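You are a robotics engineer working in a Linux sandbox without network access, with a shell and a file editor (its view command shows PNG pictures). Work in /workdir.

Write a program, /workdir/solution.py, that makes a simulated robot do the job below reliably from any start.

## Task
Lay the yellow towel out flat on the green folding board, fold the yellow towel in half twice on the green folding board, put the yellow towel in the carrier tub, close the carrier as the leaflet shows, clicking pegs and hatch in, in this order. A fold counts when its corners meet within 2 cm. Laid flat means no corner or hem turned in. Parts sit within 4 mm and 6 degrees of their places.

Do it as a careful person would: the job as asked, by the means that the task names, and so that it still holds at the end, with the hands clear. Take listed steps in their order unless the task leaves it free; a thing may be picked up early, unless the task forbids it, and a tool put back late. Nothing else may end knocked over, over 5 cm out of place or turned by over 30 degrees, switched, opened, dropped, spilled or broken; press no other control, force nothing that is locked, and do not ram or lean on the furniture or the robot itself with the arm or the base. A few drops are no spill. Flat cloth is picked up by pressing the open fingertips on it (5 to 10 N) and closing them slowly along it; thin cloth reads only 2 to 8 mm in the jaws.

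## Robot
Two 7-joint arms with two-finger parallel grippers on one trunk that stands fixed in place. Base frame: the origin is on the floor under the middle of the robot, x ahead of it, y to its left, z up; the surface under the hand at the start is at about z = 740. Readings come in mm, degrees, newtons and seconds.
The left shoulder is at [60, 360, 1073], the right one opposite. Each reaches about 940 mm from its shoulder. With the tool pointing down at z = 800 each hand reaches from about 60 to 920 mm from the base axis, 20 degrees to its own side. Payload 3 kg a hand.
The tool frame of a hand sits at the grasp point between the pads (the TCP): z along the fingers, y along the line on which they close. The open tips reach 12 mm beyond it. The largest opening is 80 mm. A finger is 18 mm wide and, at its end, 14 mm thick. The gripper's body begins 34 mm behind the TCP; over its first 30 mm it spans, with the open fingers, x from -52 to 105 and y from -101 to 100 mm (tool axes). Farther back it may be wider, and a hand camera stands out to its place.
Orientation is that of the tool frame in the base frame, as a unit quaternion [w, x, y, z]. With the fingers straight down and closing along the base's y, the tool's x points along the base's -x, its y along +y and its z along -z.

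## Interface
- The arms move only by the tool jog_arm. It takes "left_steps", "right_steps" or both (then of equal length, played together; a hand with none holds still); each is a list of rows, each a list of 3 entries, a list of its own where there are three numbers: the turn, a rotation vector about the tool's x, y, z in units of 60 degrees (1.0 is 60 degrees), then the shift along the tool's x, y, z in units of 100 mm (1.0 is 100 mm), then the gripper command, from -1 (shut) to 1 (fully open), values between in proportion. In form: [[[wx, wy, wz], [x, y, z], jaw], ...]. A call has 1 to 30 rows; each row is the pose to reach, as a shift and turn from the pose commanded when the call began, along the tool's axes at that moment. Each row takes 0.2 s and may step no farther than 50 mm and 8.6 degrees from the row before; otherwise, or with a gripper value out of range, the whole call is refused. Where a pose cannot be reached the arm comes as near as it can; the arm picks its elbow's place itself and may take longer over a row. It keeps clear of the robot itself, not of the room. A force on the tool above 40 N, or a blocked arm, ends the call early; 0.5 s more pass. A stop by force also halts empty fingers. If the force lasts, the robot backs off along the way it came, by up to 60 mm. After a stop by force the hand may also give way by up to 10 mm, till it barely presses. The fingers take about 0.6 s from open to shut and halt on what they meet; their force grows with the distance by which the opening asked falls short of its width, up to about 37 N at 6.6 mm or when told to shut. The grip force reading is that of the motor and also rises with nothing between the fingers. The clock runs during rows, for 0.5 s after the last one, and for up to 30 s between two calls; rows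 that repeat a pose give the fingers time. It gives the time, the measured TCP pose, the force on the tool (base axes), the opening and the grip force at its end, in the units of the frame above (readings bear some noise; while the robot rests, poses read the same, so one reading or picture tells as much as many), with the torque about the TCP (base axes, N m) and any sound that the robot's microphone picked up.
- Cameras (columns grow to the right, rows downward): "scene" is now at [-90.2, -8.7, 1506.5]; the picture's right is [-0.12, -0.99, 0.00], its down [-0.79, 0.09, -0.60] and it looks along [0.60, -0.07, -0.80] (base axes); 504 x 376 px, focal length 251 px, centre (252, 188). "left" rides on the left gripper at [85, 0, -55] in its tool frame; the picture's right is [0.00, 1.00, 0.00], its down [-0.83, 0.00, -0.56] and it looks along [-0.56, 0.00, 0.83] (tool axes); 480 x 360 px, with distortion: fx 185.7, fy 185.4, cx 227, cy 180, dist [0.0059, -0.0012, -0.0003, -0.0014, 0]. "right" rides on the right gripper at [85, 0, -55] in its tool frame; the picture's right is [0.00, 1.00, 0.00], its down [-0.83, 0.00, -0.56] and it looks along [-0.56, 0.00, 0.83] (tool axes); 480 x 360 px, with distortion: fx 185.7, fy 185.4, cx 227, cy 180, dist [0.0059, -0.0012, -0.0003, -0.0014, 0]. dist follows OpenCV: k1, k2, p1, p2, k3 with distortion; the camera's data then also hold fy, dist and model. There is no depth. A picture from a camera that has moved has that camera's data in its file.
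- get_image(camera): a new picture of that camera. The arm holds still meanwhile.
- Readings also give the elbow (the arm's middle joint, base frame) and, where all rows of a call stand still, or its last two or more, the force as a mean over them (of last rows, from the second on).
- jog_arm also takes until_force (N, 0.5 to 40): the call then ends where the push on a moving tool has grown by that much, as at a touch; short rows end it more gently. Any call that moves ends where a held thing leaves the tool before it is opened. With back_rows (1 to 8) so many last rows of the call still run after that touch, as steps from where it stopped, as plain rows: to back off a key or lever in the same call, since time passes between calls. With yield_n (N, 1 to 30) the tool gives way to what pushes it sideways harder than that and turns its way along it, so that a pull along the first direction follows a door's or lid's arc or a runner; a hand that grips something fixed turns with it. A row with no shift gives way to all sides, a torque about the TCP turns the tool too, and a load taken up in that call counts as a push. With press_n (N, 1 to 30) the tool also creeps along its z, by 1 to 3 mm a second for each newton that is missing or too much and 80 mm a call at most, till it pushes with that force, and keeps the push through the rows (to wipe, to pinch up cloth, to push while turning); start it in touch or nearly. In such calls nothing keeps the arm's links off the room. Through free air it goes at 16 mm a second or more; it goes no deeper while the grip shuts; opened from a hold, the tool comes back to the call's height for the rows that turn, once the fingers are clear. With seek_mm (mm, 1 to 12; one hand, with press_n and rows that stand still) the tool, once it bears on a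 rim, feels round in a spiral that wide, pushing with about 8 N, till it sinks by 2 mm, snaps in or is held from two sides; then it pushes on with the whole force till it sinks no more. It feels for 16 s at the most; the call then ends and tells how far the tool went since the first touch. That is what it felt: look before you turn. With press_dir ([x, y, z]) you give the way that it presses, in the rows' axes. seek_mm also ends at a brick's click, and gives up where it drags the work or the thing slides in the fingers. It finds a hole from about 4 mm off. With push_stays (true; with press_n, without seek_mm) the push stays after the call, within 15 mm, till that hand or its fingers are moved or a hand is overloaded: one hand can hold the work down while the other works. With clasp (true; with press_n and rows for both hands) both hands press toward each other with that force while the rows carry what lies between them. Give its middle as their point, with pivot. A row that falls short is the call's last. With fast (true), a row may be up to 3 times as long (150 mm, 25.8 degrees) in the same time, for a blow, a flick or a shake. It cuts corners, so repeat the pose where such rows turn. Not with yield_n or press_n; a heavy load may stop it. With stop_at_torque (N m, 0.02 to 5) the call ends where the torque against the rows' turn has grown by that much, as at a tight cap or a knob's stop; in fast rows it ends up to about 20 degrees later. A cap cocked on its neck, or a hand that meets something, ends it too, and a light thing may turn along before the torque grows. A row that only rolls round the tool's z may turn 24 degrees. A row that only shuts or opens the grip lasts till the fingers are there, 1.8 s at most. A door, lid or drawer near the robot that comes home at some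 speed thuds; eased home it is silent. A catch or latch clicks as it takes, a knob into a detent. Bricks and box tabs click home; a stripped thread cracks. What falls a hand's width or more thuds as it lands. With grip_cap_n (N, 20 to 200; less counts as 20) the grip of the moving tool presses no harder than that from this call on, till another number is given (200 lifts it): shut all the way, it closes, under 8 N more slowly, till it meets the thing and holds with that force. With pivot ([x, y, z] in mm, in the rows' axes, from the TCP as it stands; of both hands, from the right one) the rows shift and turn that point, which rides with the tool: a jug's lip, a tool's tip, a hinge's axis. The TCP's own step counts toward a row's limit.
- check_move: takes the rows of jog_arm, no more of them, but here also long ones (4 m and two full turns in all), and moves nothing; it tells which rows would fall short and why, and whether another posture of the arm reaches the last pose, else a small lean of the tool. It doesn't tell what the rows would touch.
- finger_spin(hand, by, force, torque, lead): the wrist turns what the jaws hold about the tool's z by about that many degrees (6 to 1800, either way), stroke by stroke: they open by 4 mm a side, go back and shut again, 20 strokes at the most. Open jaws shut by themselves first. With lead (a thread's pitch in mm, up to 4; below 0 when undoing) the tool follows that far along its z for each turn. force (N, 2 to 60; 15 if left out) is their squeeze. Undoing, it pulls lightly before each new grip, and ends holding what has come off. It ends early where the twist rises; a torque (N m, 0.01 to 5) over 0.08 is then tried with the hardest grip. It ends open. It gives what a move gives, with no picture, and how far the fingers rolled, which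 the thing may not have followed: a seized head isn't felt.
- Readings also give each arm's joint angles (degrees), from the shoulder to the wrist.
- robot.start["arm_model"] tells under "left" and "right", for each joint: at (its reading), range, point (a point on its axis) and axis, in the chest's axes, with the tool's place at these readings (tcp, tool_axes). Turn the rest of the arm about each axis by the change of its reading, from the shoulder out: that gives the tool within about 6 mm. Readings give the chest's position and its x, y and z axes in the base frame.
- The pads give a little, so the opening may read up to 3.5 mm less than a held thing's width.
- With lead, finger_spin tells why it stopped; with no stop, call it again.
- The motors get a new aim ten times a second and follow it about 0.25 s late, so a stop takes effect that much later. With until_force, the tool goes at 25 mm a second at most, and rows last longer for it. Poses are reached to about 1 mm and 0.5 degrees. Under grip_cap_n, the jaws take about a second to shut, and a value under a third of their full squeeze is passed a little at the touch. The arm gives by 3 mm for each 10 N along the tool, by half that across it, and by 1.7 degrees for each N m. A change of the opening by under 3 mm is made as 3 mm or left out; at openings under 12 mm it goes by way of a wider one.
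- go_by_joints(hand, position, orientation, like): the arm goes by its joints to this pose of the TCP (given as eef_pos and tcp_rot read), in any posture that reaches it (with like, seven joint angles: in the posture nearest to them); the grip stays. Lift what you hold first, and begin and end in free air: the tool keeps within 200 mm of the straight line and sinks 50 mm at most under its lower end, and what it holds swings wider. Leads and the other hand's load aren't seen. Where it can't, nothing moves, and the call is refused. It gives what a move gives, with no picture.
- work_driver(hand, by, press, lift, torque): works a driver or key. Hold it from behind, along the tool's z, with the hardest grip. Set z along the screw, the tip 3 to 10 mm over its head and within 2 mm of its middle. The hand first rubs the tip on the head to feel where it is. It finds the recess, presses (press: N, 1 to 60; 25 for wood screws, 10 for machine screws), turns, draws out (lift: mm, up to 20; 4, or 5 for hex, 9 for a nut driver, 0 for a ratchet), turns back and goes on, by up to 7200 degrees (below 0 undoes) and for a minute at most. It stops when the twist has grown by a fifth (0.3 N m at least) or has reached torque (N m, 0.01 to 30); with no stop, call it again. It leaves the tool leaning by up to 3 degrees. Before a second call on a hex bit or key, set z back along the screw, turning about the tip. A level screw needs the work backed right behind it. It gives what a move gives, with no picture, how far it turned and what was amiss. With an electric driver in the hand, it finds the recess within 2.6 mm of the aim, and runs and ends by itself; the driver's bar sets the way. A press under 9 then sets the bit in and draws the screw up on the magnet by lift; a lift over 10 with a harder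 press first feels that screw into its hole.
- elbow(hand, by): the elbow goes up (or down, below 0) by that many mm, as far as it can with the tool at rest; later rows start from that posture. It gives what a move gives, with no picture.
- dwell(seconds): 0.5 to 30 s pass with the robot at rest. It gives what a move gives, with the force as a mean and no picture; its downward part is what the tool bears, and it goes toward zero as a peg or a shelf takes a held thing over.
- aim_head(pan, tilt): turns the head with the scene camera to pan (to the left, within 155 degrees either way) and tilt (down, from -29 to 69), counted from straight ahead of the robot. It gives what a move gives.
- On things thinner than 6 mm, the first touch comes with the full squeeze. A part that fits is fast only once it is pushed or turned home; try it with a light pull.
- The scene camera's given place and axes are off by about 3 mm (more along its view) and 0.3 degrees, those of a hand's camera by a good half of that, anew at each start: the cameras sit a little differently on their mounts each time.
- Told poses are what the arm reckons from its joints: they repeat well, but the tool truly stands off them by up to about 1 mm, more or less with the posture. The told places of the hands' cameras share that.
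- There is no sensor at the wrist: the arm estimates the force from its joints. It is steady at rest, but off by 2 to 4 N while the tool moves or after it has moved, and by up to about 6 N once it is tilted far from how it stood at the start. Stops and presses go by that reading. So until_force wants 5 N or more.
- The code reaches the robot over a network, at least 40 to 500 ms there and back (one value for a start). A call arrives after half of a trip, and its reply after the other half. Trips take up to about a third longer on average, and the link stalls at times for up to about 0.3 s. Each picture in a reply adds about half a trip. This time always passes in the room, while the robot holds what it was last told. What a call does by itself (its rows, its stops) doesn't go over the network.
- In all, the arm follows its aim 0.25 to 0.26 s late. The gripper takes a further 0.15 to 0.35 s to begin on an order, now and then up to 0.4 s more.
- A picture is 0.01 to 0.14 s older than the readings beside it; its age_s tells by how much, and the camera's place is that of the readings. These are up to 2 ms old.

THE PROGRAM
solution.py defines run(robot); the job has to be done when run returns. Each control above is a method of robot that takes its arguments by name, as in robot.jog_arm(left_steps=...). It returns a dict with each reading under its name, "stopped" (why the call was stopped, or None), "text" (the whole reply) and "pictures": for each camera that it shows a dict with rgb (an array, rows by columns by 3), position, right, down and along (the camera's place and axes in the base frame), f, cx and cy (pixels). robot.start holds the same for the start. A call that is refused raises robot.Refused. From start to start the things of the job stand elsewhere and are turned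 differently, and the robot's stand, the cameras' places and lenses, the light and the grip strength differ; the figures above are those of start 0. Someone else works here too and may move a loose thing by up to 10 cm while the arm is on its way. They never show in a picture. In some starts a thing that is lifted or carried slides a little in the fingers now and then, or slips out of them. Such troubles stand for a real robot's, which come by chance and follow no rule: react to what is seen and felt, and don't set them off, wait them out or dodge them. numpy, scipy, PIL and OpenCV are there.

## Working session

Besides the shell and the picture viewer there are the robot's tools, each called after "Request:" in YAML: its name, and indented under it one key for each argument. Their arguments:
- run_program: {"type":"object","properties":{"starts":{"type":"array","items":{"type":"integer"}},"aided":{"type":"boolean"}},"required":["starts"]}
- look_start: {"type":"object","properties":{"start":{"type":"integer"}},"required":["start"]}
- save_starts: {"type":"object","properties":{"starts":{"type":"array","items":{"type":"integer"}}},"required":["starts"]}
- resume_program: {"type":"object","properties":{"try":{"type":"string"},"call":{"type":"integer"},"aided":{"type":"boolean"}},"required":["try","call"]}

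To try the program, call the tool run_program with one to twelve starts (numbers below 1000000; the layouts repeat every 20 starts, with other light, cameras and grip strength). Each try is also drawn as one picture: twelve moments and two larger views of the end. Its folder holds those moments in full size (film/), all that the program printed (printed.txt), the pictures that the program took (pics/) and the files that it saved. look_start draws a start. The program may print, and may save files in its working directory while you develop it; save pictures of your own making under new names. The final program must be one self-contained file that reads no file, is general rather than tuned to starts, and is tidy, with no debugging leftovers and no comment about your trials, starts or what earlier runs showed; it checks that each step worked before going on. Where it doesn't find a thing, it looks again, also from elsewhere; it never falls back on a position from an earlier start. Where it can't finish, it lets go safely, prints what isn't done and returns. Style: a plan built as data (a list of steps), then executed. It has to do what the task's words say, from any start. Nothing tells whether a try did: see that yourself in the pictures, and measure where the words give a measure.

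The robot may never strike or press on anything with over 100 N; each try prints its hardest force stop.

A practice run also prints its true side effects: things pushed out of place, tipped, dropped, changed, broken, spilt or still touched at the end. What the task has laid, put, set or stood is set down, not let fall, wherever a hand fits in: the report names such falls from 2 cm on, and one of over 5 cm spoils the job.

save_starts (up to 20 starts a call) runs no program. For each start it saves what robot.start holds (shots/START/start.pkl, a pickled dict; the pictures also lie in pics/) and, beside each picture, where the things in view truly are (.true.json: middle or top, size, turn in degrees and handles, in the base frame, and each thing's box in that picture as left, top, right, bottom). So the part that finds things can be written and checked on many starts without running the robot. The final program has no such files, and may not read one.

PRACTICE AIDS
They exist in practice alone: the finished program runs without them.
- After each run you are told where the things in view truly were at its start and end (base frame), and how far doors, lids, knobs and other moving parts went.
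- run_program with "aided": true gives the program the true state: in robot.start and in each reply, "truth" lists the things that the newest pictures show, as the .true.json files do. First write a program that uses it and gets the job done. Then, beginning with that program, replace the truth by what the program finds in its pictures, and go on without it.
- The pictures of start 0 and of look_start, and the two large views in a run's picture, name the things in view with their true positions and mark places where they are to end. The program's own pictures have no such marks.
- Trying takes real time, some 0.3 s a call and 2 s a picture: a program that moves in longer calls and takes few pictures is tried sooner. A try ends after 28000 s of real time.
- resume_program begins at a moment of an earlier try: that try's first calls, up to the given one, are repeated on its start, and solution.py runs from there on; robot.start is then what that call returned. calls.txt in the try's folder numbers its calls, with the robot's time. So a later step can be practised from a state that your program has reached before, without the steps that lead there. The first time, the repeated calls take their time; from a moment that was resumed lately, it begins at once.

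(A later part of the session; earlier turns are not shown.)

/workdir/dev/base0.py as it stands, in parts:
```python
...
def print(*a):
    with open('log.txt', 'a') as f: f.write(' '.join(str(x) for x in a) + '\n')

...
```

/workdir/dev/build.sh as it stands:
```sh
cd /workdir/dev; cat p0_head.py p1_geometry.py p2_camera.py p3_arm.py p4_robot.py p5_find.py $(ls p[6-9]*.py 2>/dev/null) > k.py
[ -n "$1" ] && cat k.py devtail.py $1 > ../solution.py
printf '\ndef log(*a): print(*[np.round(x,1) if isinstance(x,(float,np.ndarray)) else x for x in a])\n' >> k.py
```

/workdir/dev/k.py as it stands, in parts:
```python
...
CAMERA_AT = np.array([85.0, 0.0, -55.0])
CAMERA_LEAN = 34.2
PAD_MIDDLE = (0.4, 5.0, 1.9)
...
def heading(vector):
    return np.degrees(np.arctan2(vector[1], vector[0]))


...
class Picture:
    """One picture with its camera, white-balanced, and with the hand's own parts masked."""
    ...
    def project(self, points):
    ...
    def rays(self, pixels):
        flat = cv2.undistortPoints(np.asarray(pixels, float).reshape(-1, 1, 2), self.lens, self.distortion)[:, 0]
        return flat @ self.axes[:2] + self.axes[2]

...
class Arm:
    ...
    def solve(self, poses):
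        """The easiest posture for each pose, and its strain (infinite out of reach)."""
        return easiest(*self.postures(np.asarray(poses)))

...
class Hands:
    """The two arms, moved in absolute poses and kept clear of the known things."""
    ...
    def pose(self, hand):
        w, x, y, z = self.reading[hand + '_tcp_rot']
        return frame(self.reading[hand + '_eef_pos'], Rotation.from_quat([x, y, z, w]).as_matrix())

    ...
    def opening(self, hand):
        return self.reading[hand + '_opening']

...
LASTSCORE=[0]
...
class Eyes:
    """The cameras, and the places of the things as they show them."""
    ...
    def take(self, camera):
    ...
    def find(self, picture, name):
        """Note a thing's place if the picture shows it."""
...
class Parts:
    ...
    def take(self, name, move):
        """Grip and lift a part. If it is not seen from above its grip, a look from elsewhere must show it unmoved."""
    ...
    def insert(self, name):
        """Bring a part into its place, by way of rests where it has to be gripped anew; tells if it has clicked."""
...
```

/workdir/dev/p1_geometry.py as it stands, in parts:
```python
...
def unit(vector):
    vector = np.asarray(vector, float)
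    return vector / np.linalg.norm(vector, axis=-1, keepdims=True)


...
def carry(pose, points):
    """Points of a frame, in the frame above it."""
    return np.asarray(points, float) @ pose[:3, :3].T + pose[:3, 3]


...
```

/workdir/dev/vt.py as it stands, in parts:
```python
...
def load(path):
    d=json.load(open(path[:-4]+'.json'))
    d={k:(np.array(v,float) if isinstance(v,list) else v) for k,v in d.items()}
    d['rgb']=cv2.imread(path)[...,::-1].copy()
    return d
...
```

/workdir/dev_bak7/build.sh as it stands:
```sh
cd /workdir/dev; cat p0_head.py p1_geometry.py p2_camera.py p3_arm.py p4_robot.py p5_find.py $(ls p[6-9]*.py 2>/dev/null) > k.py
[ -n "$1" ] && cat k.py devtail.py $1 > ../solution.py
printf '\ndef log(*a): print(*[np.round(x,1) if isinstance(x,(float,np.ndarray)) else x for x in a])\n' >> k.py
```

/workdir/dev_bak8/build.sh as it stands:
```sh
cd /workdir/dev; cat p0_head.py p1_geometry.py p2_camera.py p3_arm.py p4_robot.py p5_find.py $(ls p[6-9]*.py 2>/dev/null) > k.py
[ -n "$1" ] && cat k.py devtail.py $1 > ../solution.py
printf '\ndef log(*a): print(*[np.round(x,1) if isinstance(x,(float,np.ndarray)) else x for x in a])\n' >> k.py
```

```bash
cd /workdir; cat > dev/pv.py <<'EOF'
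import sys, glob, cv2, numpy as np
cols, scale = int(sys.argv[1]), float(sys.argv[2]); ims = []
for a in sys.argv[3:]:
    run, ns = a.split(':')
    for n in ns.split(','):
        f = glob.glob(f'/workdir/runs/{run}/pics/{int(n):03d}_*.png')[0]
        im = cv2.resize(cv2.resize(cv2.imread(f), (480, 360)), None, fx=scale, fy=scale, interpolation=cv2.INTER_AREA if scale < 1 else cv2.INTER_CUBIC)
        cv2.putText(im, f.split('/')[-1][:-4], (4, 16), 0, 0.5, (0, 0, 255), 1); ims.append(im)
while len(ims) % cols: ims.append(ims[0] * 0)
cv2.imwrite('/workdir/v/a.png', np.vstack([np.hstack(ims[i:i + cols]) for i in range(0, len(ims), cols)]))
EOF
python3 dev/pv.py 4 0.8 064_start226:211,213,216,232,234,240,254,256,258,269,272,277,280,284,304,306; ls runs/064_start227/pics | grep png | tr '\n' ' '; cat runs/064_start226/pics/269_scene.json; cat dev/t51.py
```

```text
000_left.png 000_right.png 000_scene.png 005_scene.png 007_left.png 012_right.png 016_left.png 018_left.png 043_left.png 065_left.png 086_left.png 105_left.png 123_left.png 149_left.png 169_left.png 175_right.png 194_left.png 197_left.png 200_left.png 212_scene.png 225_left.png 230_right.png 232_right.png 245_scene.png 249_right.png 253_left.png 257_right.png 260_left.png 263_right.png 265_right.png 270_left.png 272_left.png 274_left.png 276_left.png 278_left.png 280_left.png 283_left.png 285_left.png 287_left.png 289_left.png 291_left.png {"position": [-90.9, -22.3, 1509.4], "right": [-0.2913, -0.9566, 0.0], "down": [-0.7384, 0.2249, -0.6357], "along": [0.6081, -0.1852, -0.7719], "f": 193.5, "cx": 252.0, "cy": 188.0, "age_s": 0.042}import sys, glob, re; sys.path.insert(0,'/workdir/dev')
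import numpy as np, ds, pickle
import k
from k import *
class FakeRobot:
    def __init__(s): s.start=pickle.load(open('/workdir/shots/0/start.pkl','rb'))
    def get_image(s,camera): return {'pictures':{camera:s.cur['pic']}}
def replay(run):
    R=FakeRobot(); H=Hands(R); E=Eyes(R,H)
    for f in sorted(glob.glob(f'/workdir/runs/{run}/shot*.pkl')):
        s=ds.shot(f); R.cur=s; H.reading=s['reading']
        yield int(f[-7:-4]), s, E.take(s['cam']), E
if __name__=='__main__':
    for run in sorted(glob.glob('/workdir/runs/'+sys.argv[1]+'*')):
        run=run.split('/')[-1]; out=[]; T={}
        for i,(n,s,pic,E) in enumerate(replay(run)):
            for t in s['truth'] or []:
                if 'centre' in t and 'block' in t['name']: T[t['name']]=t
            got=''
            for name in ['leaflet', 'peg-block', 'bottle-block', *list(HOMES)[1:],'board','tub','cover']:
                got+=name[0].upper() if E.find(pic,name) else '-'
            out.append(got)
            if i==2: break
        print(run,out,{k:np.round(v[:3,3]).astype(int).tolist() for k,v in E.things.items() if 'block' in k or k=='hatch'},[(k,t['centre']) for k,t in T.items()])
```

View /workdir/v/a.png

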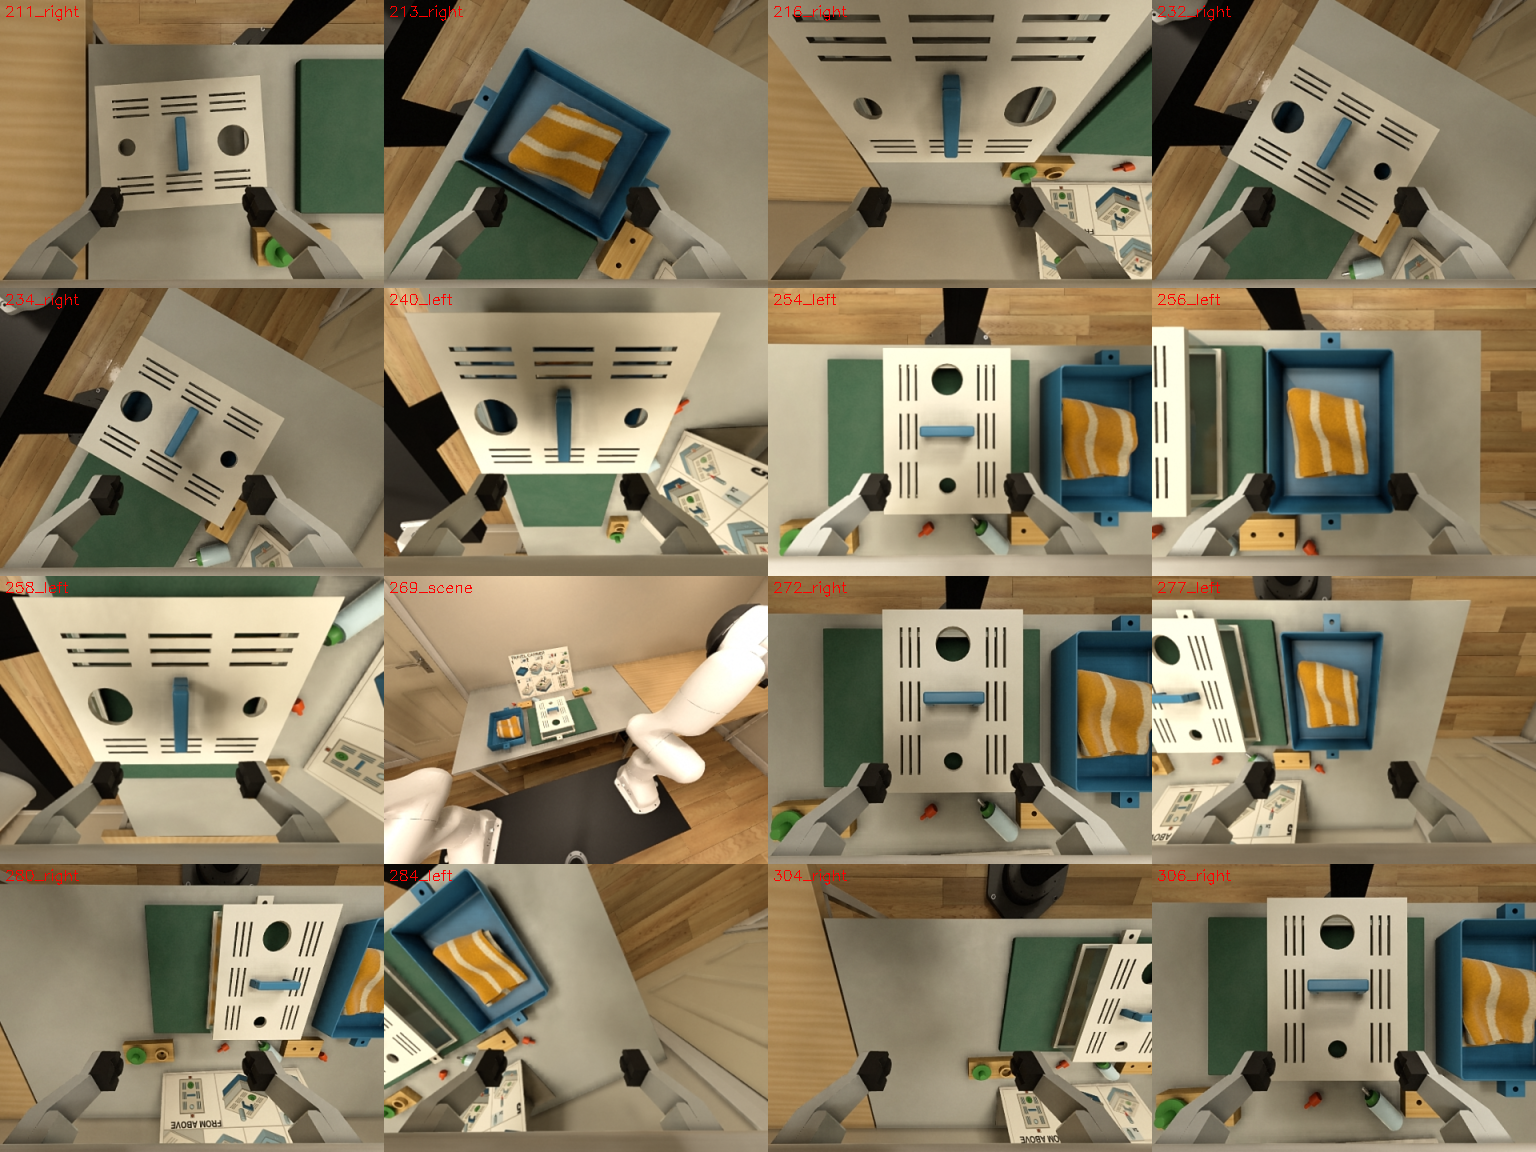

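```bash
cd /workdir; cat runs/064_start226/pics/272_right.json; cat > dev/rp.py <<'EOF'
import sys, glob, json, pickle; sys.path.insert(0,'/workdir/dev')
import numpy as np, cv2, k
from k import *
class FakeRobot:
    def __init__(s): s.start=pickle.load(open('/workdir/shots/0/start.pkl','rb'))
    def get_image(s,camera): return {'pictures':{camera:s.cur}}
a=np.radians(CAMERA_LEAN)
M=np.array([[0,1,0],[-np.cos(a),0,-np.sin(a)],[-np.sin(a),0,np.cos(a)]])
def replay(run, lo=0, hi=9999, first=6):
    R=FakeRobot(); H=Hands(R); E=Eyes(R,H); H.reading=dict(H.reading)
    for i,f in enumerate(sorted(glob.glob(f'/workdir/runs/{run}/pics/*.png'))[3:]):
        n,cam=f.split('/')[-1][:-4].split('_'); n=int(n)
        if not (lo<=n<=hi or i<first): continue
        raw=json.load(open(f[:-4]+'.json')); raw['rgb']=cv2.imread(f)[...,::-1]; R.cur=raw
        if cam!='scene':
            Rm=Rotation.from_matrix(np.array([raw['right'],raw['down'],raw['along']]).T@M)
            x,y,z,w=Rm.as_quat(); H.reading[cam+'_tcp_rot']=[w,x,y,z]; H.reading[cam+'_eef_pos']=raw['position']-Rm.as_matrix()@CAMERA_AT; H.reading[cam+'_opening']=80
        yield n,cam,E.take(cam),E
def show(p): return None if p is None else (np.round(p[:3,3],1).tolist(), round(heading(p[:,0]),1), 'up', np.round(np.degrees(p[:2,2]),1).tolist())
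if __name__=='__main__':
    for n,cam,pic,E in replay(sys.argv[1],int(sys.argv[2]),int(sys.argv[3])):
        for name in sys.argv[4:]:
            ok=E.find(pic,name); print(n,cam,name,ok,round(k.LASTSCORE[0],2),show(E.things.get(name)))
EOF
cd dev; sh build.sh; python3 rp.py 064_start226 205 256 cover tub; python3 rp.py 064_start226 269 310 cover; python3 rp.py 064_start227 230 300 cover; python3 pv.py 4 0.8 064_start227:232,245,249,253,257,260,263,265,270,272,274,276
```

```text
{"position": [559.8, -68.8, 1042.6], "right": [0.0012, 1.0, 0.0023], "down": [1.0, -0.0012, 0.0036], "along": [0.0036, 0.0022, -1.0], "f": 185.7, "cx": 227.0, "cy": 180.0, "fy": 185.4, "dist": [0.0059, -0.0012, -0.0003, -0.0014, 0], "model": "radial", "age_s": 0.035}5 scene cover True 0.94 ([569.2, -544.4, 740.0], np.float64(-86.0), 'up', [0.0, 0.0])
5 scene tub True 0.88 ([564.5, 231.8, 740.0], np.float64(2.4), 'up', [0.0, 0.0])
7 left cover False 0.0 ([569.2, -544.4, 740.0], np.float64(-86.0), 'up', [0.0, 0.0])
7 left tub True 1.0 ([546.6, 227.5, 740.0], np.float64(0.1), 'up', [0.0, 0.0])
11 right cover True 1.0 ([550.1, -537.3, 744.8], np.float64(-86.2), 'up', [0.0, 0.0])
11 right tub True 0.92 ([548.2, 239.6, 740.0], np.float64(0.1), 'up', [0.0, 0.0])
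14 right cover False 0.26 ([550.1, -537.3, 744.8], np.float64(-86.2), 'up', [0.0, 0.0])
14 right tub True 0.92 ([546.2, 234.2, 740.0], np.float64(0.1), 'up', [0.0, 0.0])
16 right cover False 0.27 ([550.1, -537.3, 744.8], np.float64(-86.2), 'up', [0.0, 0.0])
16 right tub True 0.71 ([546.4, 243.5, 740.0], np.float64(-0.3), 'up', [0.0, 0.0])
33 right cover False 0.3 ([550.1, -537.3, 744.8], np.float64(-86.2), 'up', [0.0, 0.0])
33 right tub False 0.45 ([546.4, 243.5, 740.0], np.float64(-0.3), 'up', [0.0, 0.0])
205 left cover False 0.0 ([550.1, -537.3, 744.8], np.float64(-86.2), 'up', [0.0, 0.0])
205 left tub True 1.0 ([547.2, 228.9, 740.0], np.float64(0.2), 'up', [0.0, 0.0])
211 right cover True 1.0 ([552.7, -537.1, 745.8], np.float64(-86.2), 'up', [0.0, 0.0])
211 right tub False 0.0 ([547.2, 228.9, 740.0], np.float64(0.2), 'up', [0.0, 0.0])
213 right cover False 0.0 ([552.7, -537.1, 745.8], np.float64(-86.2), 'up', [0.0, 0.0])
213 right tub True 1.0 ([547.9, 229.6, 740.0], np.float64(-0.0), 'up', [0.0, 0.0])
216 right cover True 0.94 ([548.8, -537.4, 740.0], np.float64(-86.2), 'up', [0.0, 0.0])
216 right tub False 0.0 ([547.9, 229.6, 740.0], np.float64(-0.0), 'up', [0.0, 0.0])
232 right cover False 0.17 ([548.8, -537.4, 740.0], np.float64(-86.2), 'up', [0.0, 0.0])
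232 right tub True 0.55 ([541.8, 227.3, 740.0], np.float64(0.1), 'up', [0.0, 0.0])
234 right cover False 0.17 ([548.8, -537.4, 740.0], np.float64(-86.2), 'up', [0.0, 0.0])
234 right tub True 0.56 ([542.1, 227.1, 740.0], np.float64(0.0), 'up', [0.0, 0.0])
240 left cover False 0.29 ([548.8, -537.4, 740.0], np.float64(-86.2), 'up', [0.0, 0.0])
240 left tub False 0.47 ([542.1, 227.1, 740.0], np.float64(0.0), 'up', [0.0, 0.0])
254 left cover False 0.5 ([548.8, -537.4, 740.0], np.float64(-86.2), 'up', [0.0, 0.0])
254 left tub False 0.47 ([542.1, 227.1, 740.0], np.float64(0.0), 'up', [0.0, 0.0])
256 left cover False 0.0 ([548.8, -537.4, 740.0], np.float64(-86.2), 'up', [0.0, 0.0])
256 left tub True 1.0 ([546.8, 228.7, 740.0], np.float64(0.3), 'up', [0.0, 0.0])
5 scene cover True 0.94 ([569.2, -544.4, 740.0], np.float64(-86.0), 'up', [0.0, 0.0])
7 left cover False 0.0 ([569.2, -544.4, 740.0], np.float64(-86.0), 'up', [0.0, 0.0])
11 right cover True 1.0 ([550.1, -537.3, 744.8], np.float64(-86.2), 'up', [0.0, 0.0])
14 right cover False 0.26 ([550.1, -537.3, 744.8], np.float64(-86.2), 'up', [0.0, 0.0])
16 right cover False 0.27 ([550.1, -537.3, 744.8], np.float64(-86.2), 'up', [0.0, 0.0])
33 right cover False 0.3 ([550.1, -537.3, 744.8], np.float64(-86.2), 'up', [0.0, 0.0])
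269 scene cover True 0.88 ([556.8, -68.0, 744.8], np.float64(-0.4), 'up', [0.0, 0.0])
272 right cover False 0.43 ([556.8, -68.0, 744.8], np.float64(-0.4), 'up', [0.0, 0.0])
277 left cover False 0.59 ([556.8, -68.0, 744.8], np.float64(-0.4), 'up', [0.0, 0.0])
280 right cover False 0.45 ([556.8, -68.0, 744.8], np.float64(-0.4), 'up', [0.0, 0.0])
284 left cover False 0.58 ([556.8, -68.0, 744.8], np.float64(-0.4), 'up', [0.0, 0.0])
287 right cover False 0.56 ([556.8, -68.0, 744.8], np.float64(-0.4), 'up', [0.0, 0.0])
291 left cover False 0.46 ([556.8, -68.0, 744.8], np.float64(-0.4), 'up', [0.0, 0.0])
297 right cover False 0.48 ([556.8, -68.0, 744.8], np.float64(-0.4), 'up', [0.0, 0.0])
301 left cover False 0.39 ([556.8, -68.0, 744.8], np.float64(-0.4), 'up', [0.0, 0.0])
304 right cover False 0.43 ([556.8, -68.0, 744.8], np.float64(-0.4), 'up', [0.0, 0.0])
306 right cover False 0.25 ([556.8, -68.0, 744.8], np.float64(-0.4), 'up', [0.0, 0.0])
309 scene cover True 0.9 ([557.0, -67.0, 744.8], np.float64(0.3), 'up', [0.0, 0.0])
5 scene cover True 1.0 ([619.3, -336.6, 740.0], np.float64(7.0), 'up', [0.0, 0.0])
7 left cover False 0.14 ([619.3, -336.6, 740.0], np.float64(7.0), 'up', [0.0, 0.0])
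12 right cover True 0.97 ([614.2, -346.4, 740.0], np.float64(6.7), 'up', [0.0, 0.0])
16 left cover False 0.36 ([614.2, -346.4, 740.0], np.float64(6.7), 'up', [0.0, 0.0])
18 left cover False 0.37 ([614.2, -346.4, 740.0], np.float64(6.7), 'up', [0.0, 0.0])
43 left cover False 0.29 ([614.2, -346.4, 740.0], np.float64(6.7), 'up', [0.0, 0.0])
230 right cover True 0.99 ([615.0, -345.9, 740.0], np.float64(6.7), 'up', [0.0, 0.0])
232 right cover True 0.95 ([616.3, -345.6, 740.0], np.float64(6.6), 'up', [0.0, 0.0])
245 scene cover True 0.73 ([664.6, -165.7, 740.0], np.float64(4.2), 'up', [0.0, 0.0])
249 right cover False 0.47 ([664.6, -165.7, 740.0], np.float64(4.2), 'up', [0.0, 0.0])
253 left cover False 0.42 ([664.6, -165.7, 740.0], np.float64(4.2), 'up', [0.0, 0.0])
257 right cover False 0.46 ([664.6, -165.7, 740.0], np.float64(4.2), 'up', [0.0, 0.0])
260 left cover False 0.55 ([664.6, -165.7, 740.0], np.float64(4.2), 'up', [0.0, 0.0])
263 right cover True 0.74 ([650.1, -169.5, 745.2], np.float64(5.9), 'up', [0.0, 0.0])
265 right cover True 0.75 ([649.2, -170.8, 756.0], np.float64(3.9), 'up', [0.0, 0.0])
270 left cover False 0.0 ([649.2, -170.8, 756.0], np.float64(3.9), 'up', [0.0, 0.0])
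272 left cover False 0.35 ([649.2, -170.8, 756.0], np.float64(3.9), 'up', [0.0, 0.0])
274 left cover True 0.75 ([650.3, -171.3, 756.0], np.float64(4.0), 'up', [0.0, 0.0])
276 left cover True 0.75 ([650.4, -171.6, 756.0], np.float64(4.0), 'up', [0.0, 0.0])
278 left cover False 0.0 ([650.4, -171.6, 756.0], np.float64(4.0), 'up', [0.0, 0.0])
280 left cover False 0.35 ([650.4, -171.6, 756.0], np.float64(4.0), 'up', [0.0, 0.0])
283 left cover True 0.75 ([650.1, -171.7, 756.0], np.float64(4.1), 'up', [0.0, 0.0])
285 left cover True 0.74 ([650.2, -171.5, 756.0], np.float64(4.1), 'up', [0.0, 0.0])
287 left cover False 0.0 ([650.2, -171.5, 756.0], np.float64(4.1), 'up', [0.0, 0.0])
289 left cover False 0.35 ([650.2, -171.5, 756.0], np.float64(4.1), 'up', [0.0, 0.0])
291 left cover True 0.75 ([650.1, -171.4, 756.0], np.float64(4.0), 'up', [0.0, 0.0])
```

View /workdir/v/a.png

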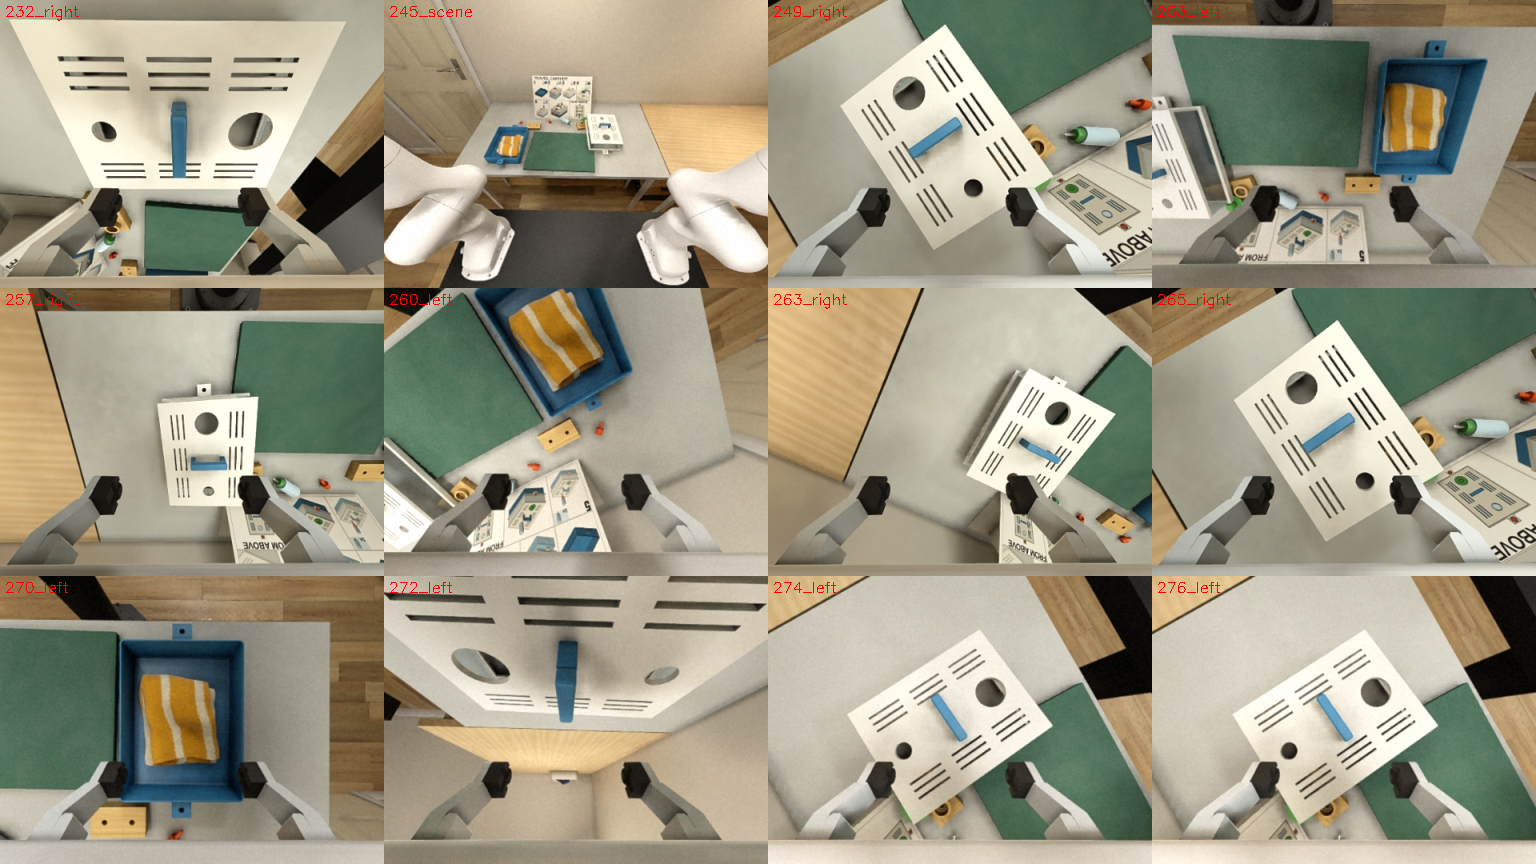

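```bash
cd /workdir/dev; cat > t93.py <<'EOF'
from rp import *
for run in sorted(glob.glob('/workdir/runs/064*')):
    run=run.split('/')[-1]
    cnt={'left':0,'right':0}
    for n,cam,pic,E in replay(run,0,260):
        if cam!='scene': cnt[cam]+=1
    print(run,*[(h,len(E.mounts[h]),cnt[h],np.round(np.median(E.mounts[h],0)-CAMERA_AT,1).tolist() if E.mounts[h] else None, np.round(np.std(E.mounts[h],0),1).tolist() if E.mounts[h] else None) for h in HANDS])
EOF
python3 t93.py
```

```text
064_start220 ('left', 6, 9, [0.5, -1.5, -0.9], [0.5, 0.3, 0.6]) ('right', 11, 13, [0.7, -1.1, -1.3], [0.3, 0.1, 0.3])
064_start221 ('left', 3, 8, [2.2, 0.4, -2.2], [0.0, 0.0, 0.0]) ('right', 9, 16, [1.0, -0.0, 0.3], [0.3, 0.4, 1.2])
064_start222 ('left', 13, 16, [-0.0, -0.1, -0.8], [0.2, 0.1, 0.2]) ('right', 6, 6, [2.1, -1.2, -2.1], [0.1, 0.0, 0.2])
064_start223 ('left', 5, 9, [-0.5, -0.0, -1.0], [0.4, 0.1, 0.2]) ('right', 12, 16, [0.4, 0.6, -0.3], [0.2, 0.1, 0.3])
064_start224 ('left', 9, 13, [-2.3, 2.4, 0.1], [0.6, 0.2, 0.3]) ('right', 12, 13, [1.4, 0.3, -1.8], [0.2, 0.0, 0.1])
064_start225 ('left', 14, 17, [-0.2, 0.7, -0.1], [0.3, 0.2, 0.2]) ('right', 5, 6, [1.9, 0.7, -3.6], [0.2, 0.2, 0.2])
064_start226 ('left', 3, 10, [-0.3, 1.7, -0.1], [0.1, 0.0, 0.1]) ('right', 0, 16, None, None)
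064_start227 ('left', 13, 16, [2.2, -0.4, -1.9], [0.3, 0.1, 0.1]) ('right', 5, 6, [-1.1, 1.3, 2.6], [0.0, 0.0, 0.0])
064_start228 ('left', 13, 19, [-1.4, 0.5, 3.4], [0.2, 0.1, 0.1]) ('right', 3, 4, [-1.1, -0.0, 0.7], [0.2, 0.0, 0.1])
064_start229 ('left', 3, 6, [2.6, 2.0, 0.3], [0.5, 0.2, 0.3]) ('right', 2, 16, [-2.3, -1.0, 0.4], [0.5, 0.1, 1.1])
064_start230 ('left', 6, 9, [0.3, -0.4, -1.4], [0.4, 0.3, 0.4]) ('right', 13, 15, [2.9, -0.6, -4.0], [0.2, 0.0, 0.1])
064_start231 ('left', 11, 14, [2.3, 1.1, -1.9], [1.0, 0.4, 0.3]) ('right', 6, 10, [-1.1, 2.3, 0.5], [0.1, 0.0, 0.2])
```

```bash
cd /workdir/dev; cat > t94.py <<'EOF'
from rp import *
tiles=[]
for run in sys.argv[1:]:
  run,hand=run.split(':')
  for n,cam,pic,E in replay(run,0,260):
    if cam!=hand: continue
    self=pic; out=[]
    for side in (-1,1):
        pad = np.array(PAD_MIDDLE) * [1, side, 1] + [0, side * self.opening / 2, 0]
        u, v = self.project(carry(self.hand, pad)).round().astype(int)
        patch = self.light[v - 36:v + 37, u - 30:u + 31]
        black = np.median(patch[30:43, 24:37])
        _, labels = cv2.connectedComponents((patch < black + 22).astype(np.uint8))
        blob = cv2.morphologyEx((labels == labels[36, 30]).astype(np.uint8), cv2.MORPH_CLOSE, np.ones((7, 7)))
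        rim = cv2.dilate(blob, np.ones((7, 7))) > cv2.dilate(blob, np.ones((5, 5)))
        out.append((round(float(black)),int(blob.sum()),round(float(np.percentile(patch[rim],10)-black)) if rim.any() else 0))
        if len(tiles)<48: tiles.append(np.hstack([np.clip(patch*1.5,0,255),blob*255]))
    print(run,n,out)
while len(tiles)%6: tiles.append(tiles[0]*0)
cv2.imwrite('/workdir/v/a.png',cv2.resize(np.vstack([np.hstack(tiles[i:i+6]) for i in range(0,len(tiles),6)]),None,fx=2,fy=2,interpolation=cv2.INTER_NEAREST))
EOF
python3 t94.py 064_start226:right 064_start229:right
```

```text
064_start226 11 [(24, 1534, 83), (18, 1566, 60)]
064_start226 14 [(28, 1533, 92), (21, 1622, 71)]
064_start226 16 [(29, 1553, 95), (23, 1554, 73)]
064_start226 33 [(29, 1520, 95), (23, 1557, 35)]
064_start226 47 [(24, 1518, 85), (20, 1696, 34)]
064_start226 59 [(28, 1508, 92), (22, 1689, 34)]
064_start226 80 [(28, 1515, 48), (22, 1559, 59)]
064_start226 93 [(28, 1527, 62), (21, 1561, 69)]
064_start226 121 [(24, 1529, 50), (20, 1619, 52)]
064_start226 141 [(22, 1528, 44), (18, 1624, 47)]
064_start226 143 [(23, 1622, 57), (21, 1560, 55)]
064_start226 211 [(24, 1596, 59), (20, 1560, 53)]
064_start226 213 [(19, 1893, 30), (23, 2483, 28)]
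064_start226 216 [(24, 1573, 75), (21, 1568, 46)]
064_start226 232 [(23, 1561, 42), (28, 1602, 77)]
064_start226 234 [(23, 1560, 43), (28, 1618, 76)]
064_start229 11 [(34, 1366, 86), (31, 1380, 60)]
064_start229 14 [(41, 1438, 45), (39, 1392, 70)]
064_start229 31 [(41, 1441, 47), (39, 1389, 46)]
064_start229 45 [(43, 1479, 38), (43, 1399, 41)]
064_start229 66 [(42, 1430, 41), (45, 1410, 32)]
064_start229 86 [(45, 1393, 45), (44, 1380, 65)]
064_start229 105 [(42, 1426, 42), (42, 1390, 61)]
064_start229 133 [(41, 1352, 78), (41, 1375, 76)]
064_start229 154 [(43, 1388, 55), (46, 1439, 68)]
064_start229 156 [(41, 1362, 66), (45, 1372, 50)]
064_start229 213 [(37, 1365, 62), (34, 1364, 52)]
064_start229 215 [(41, 1417, 33), (26, 1415, 33)]
064_start229 218 [(34, 945, 41), (31, 992, 58)]
064_start229 234 [(63, 2706, 24), (30, 1372, 76)]
064_start229 236 [(63, 2685, 24), (30, 1372, 77)]
064_start229 239 [(45, 1381, 55), (49, 1412, 44)][ WARN:0@0.986] global loadsave.cpp:1063 imwrite_ Unsupported depth image for selected encoder is fallbacked to CV_8U.
```

View /workdir/v/a.png

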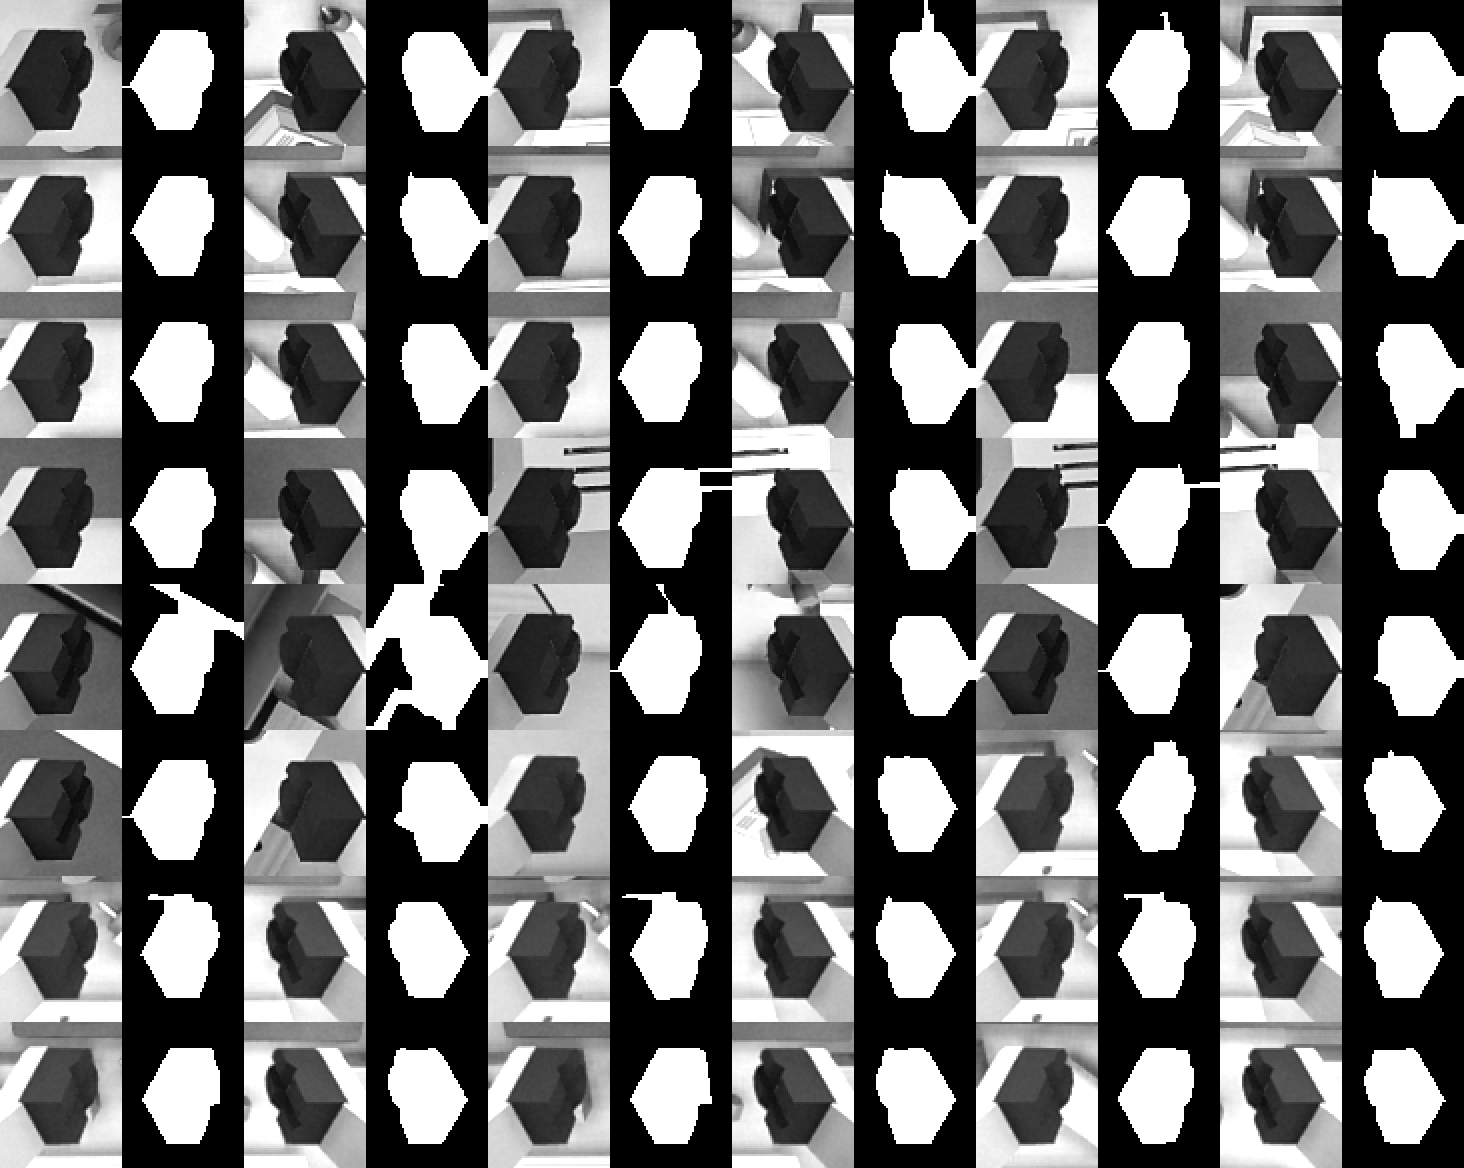

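```bash
cd /workdir/dev; cat > t95.py <<'EOF'
from rp import *
def ones(n): return np.ones((n,n))
def new(self):
    system, target, areas = np.zeros((3, 3)), np.zeros(3), []
    for side in (-1, 1):
        pad = np.array(PAD_MIDDLE) * [1, side, 1] + [0, side * self.opening / 2, 0]
        u, v = self.project(carry(self.hand, pad)).round().astype(int)
        patch = self.light[v - 42:v + 43, u - 42:u + 43]
        black = np.percentile(patch[34:51, 34:51], PC)
        dark = cv2.morphologyEx((patch < black + TH).astype(np.uint8), cv2.MORPH_CLOSE, np.ones((3, 3)))
        _, labels = cv2.connectedComponents(cv2.morphologyEx(dark, cv2.MORPH_OPEN, np.ones((OP, OP))))
        blob = cv2.morphologyEx((labels == labels[42, 42]).astype(np.uint8), cv2.MORPH_CLOSE, np.ones((7, 7)))
        rim = cv2.dilate(blob, np.ones((7, 7))) > cv2.dilate(blob, np.ones((5, 5)))
        areas.append(blob.sum())
        if not 900 < blob.sum() < 1900 or np.percentile(patch[rim], 10) < black + RIM:
            return None
        around = cv2.blur(patch * rim, (13, 13)) / np.maximum(cv2.blur(rim.astype(np.float32), (13, 13)), 1e-3)
        weight = np.clip((around - patch) / np.maximum(around - black, 1), 0, 1) * cv2.dilate(blob, np.ones((5, 5)))
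        moments = cv2.moments(np.maximum(weight, cv2.erode(blob, np.ones((5, 5)))).astype(np.float32))
        middle = [u - 42 + moments['m10'] / moments['m00'], v - 42 + moments['m01'] / moments['m00']]
        ray = unit(self.rays(middle)[0] @ self.hand[:3, :3])
        system += np.eye(3) - np.outer(ray, ray)
        target += pad - ray * (ray @ pad)
    return np.linalg.solve(system, target) if max(areas) < 1.08 * min(areas) else None
old=Picture.place_by_pads
data={}
def spy(self):
    import copy; c=copy.copy(self); c.position=self.position.copy(); del c.rgb,c.chroma; store.append(c); return None
Picture.place_by_pads=spy
import t51
for run in sorted(glob.glob('/workdir/runs/06[234]*')):
    run=run.split('/')[-1]; store=[]; cams=[]
    it=replay(run,0,260) if run[:3]=='064' else ((n,s['cam'],p,E) for n,s,p,E in t51.replay(run))
    for n,cam,pic,E in it:
        if len(store)>len(cams): cams.append(cam)
        if n>260: break
    for h in HANDS: data[run,h]=[p for p,c in zip(store,cams) if c==h]
def ev(f):
    return {key:[f(p) for p in ps] for key,ps in data.items()}
O=ev(old)
def summ(R):
    share=[np.mean([m is not None for m in ms]) for ms in R.values()]
    dev=np.vstack([np.array([m for m in ms if m is not None])-np.median([m for m in ms if m is not None],0) for ms in R.values() if sum(m is not None for m in ms)>2])
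    first=[next((i for i,m in enumerate(ms) if m is not None),99) for ms in R.values()]
    d=np.array([np.median([m for m in R[k] if m is not None],0)-np.median([m for m in O[k] if m is not None],0) for k in R if any(m is not None for m in R[k]) and any(m is not None for m in O[k])])
    print('share',np.round([np.mean(share),*np.sort(share)[:4]],2),'dev',dev.std(0).round(2),np.abs(dev).max(0).round(1),'first',np.sort(first)[-5:],'vs old',d.mean(0).round(2),d.std(0).round(2))
summ(O)
for PC,TH,OP,RIM in ((50,22,5,32),(75,20,5,30),(75,20,7,28),(85,16,7,26),(75,15,7,24)):
    print(PC,TH,OP,RIM,end=' '); R=ev(new); summ(R)
    print('   ',np.median([m for m in R['064_start226','right'] if m is not None],0)-CAMERA_AT)
EOF
python3 t95.py
```

```text
share [0.7  0.   0.12 0.23 0.27] dev [0.42 0.23 0.41] [2.3 1.3 4. ] first [ 0  0  0  0 99] vs old [0. 0. 0.] [0. 0. 0.]
50 22 5 32 share [0.64 0.15 0.19 0.22 0.27] dev [0.24 0.14 0.23] [3.2 0.9 2.9] first [0 0 0 0 0] vs old [0.02 0.01 0.03] [0.11 0.04 0.15]
    [-3.51774045 -0.61802497  4.15032404]
75 20 5 30 share [0.64 0.22 0.22 0.25 0.27] dev [0.34 0.15 0.2 ] [6.  0.9 2.3] first [0 0 0 0 0] vs old [-0.    0.01  0.04] [0.12 0.06 0.14]
    [-3.70882358 -0.62553434  4.19262955]
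75 20 7 28 share [0.67 0.2  0.25 0.27 0.3 ] dev [0.15 0.14 0.13] [1.  0.9 0.7] first [0 0 0 0 0] vs old [0.03 0.   0.02] [0.12 0.05 0.14]
    [-3.68023957 -0.61857958  4.16226525]
85 16 7 26 share [0.69 0.2  0.27 0.3  0.38] dev [0.16 0.14 0.14] [0.8 0.9 1.1] first [0 0 0 0 0] vs old [ 0.04 -0.    0.02] [0.11 0.05 0.14]
    [-3.55087277 -0.62349248  4.1467888 ]
75 15 7 24 share [0.7  0.27 0.3  0.3  0.38] dev [0.15 0.14 0.14] [0.8 0.9 0.8] first [0 0 0 0 1] vs old [ 0.04 -0.    0.02] [0.11 0.05 0.14]
    [-3.5315899  -0.61385716  4.12598286]
```

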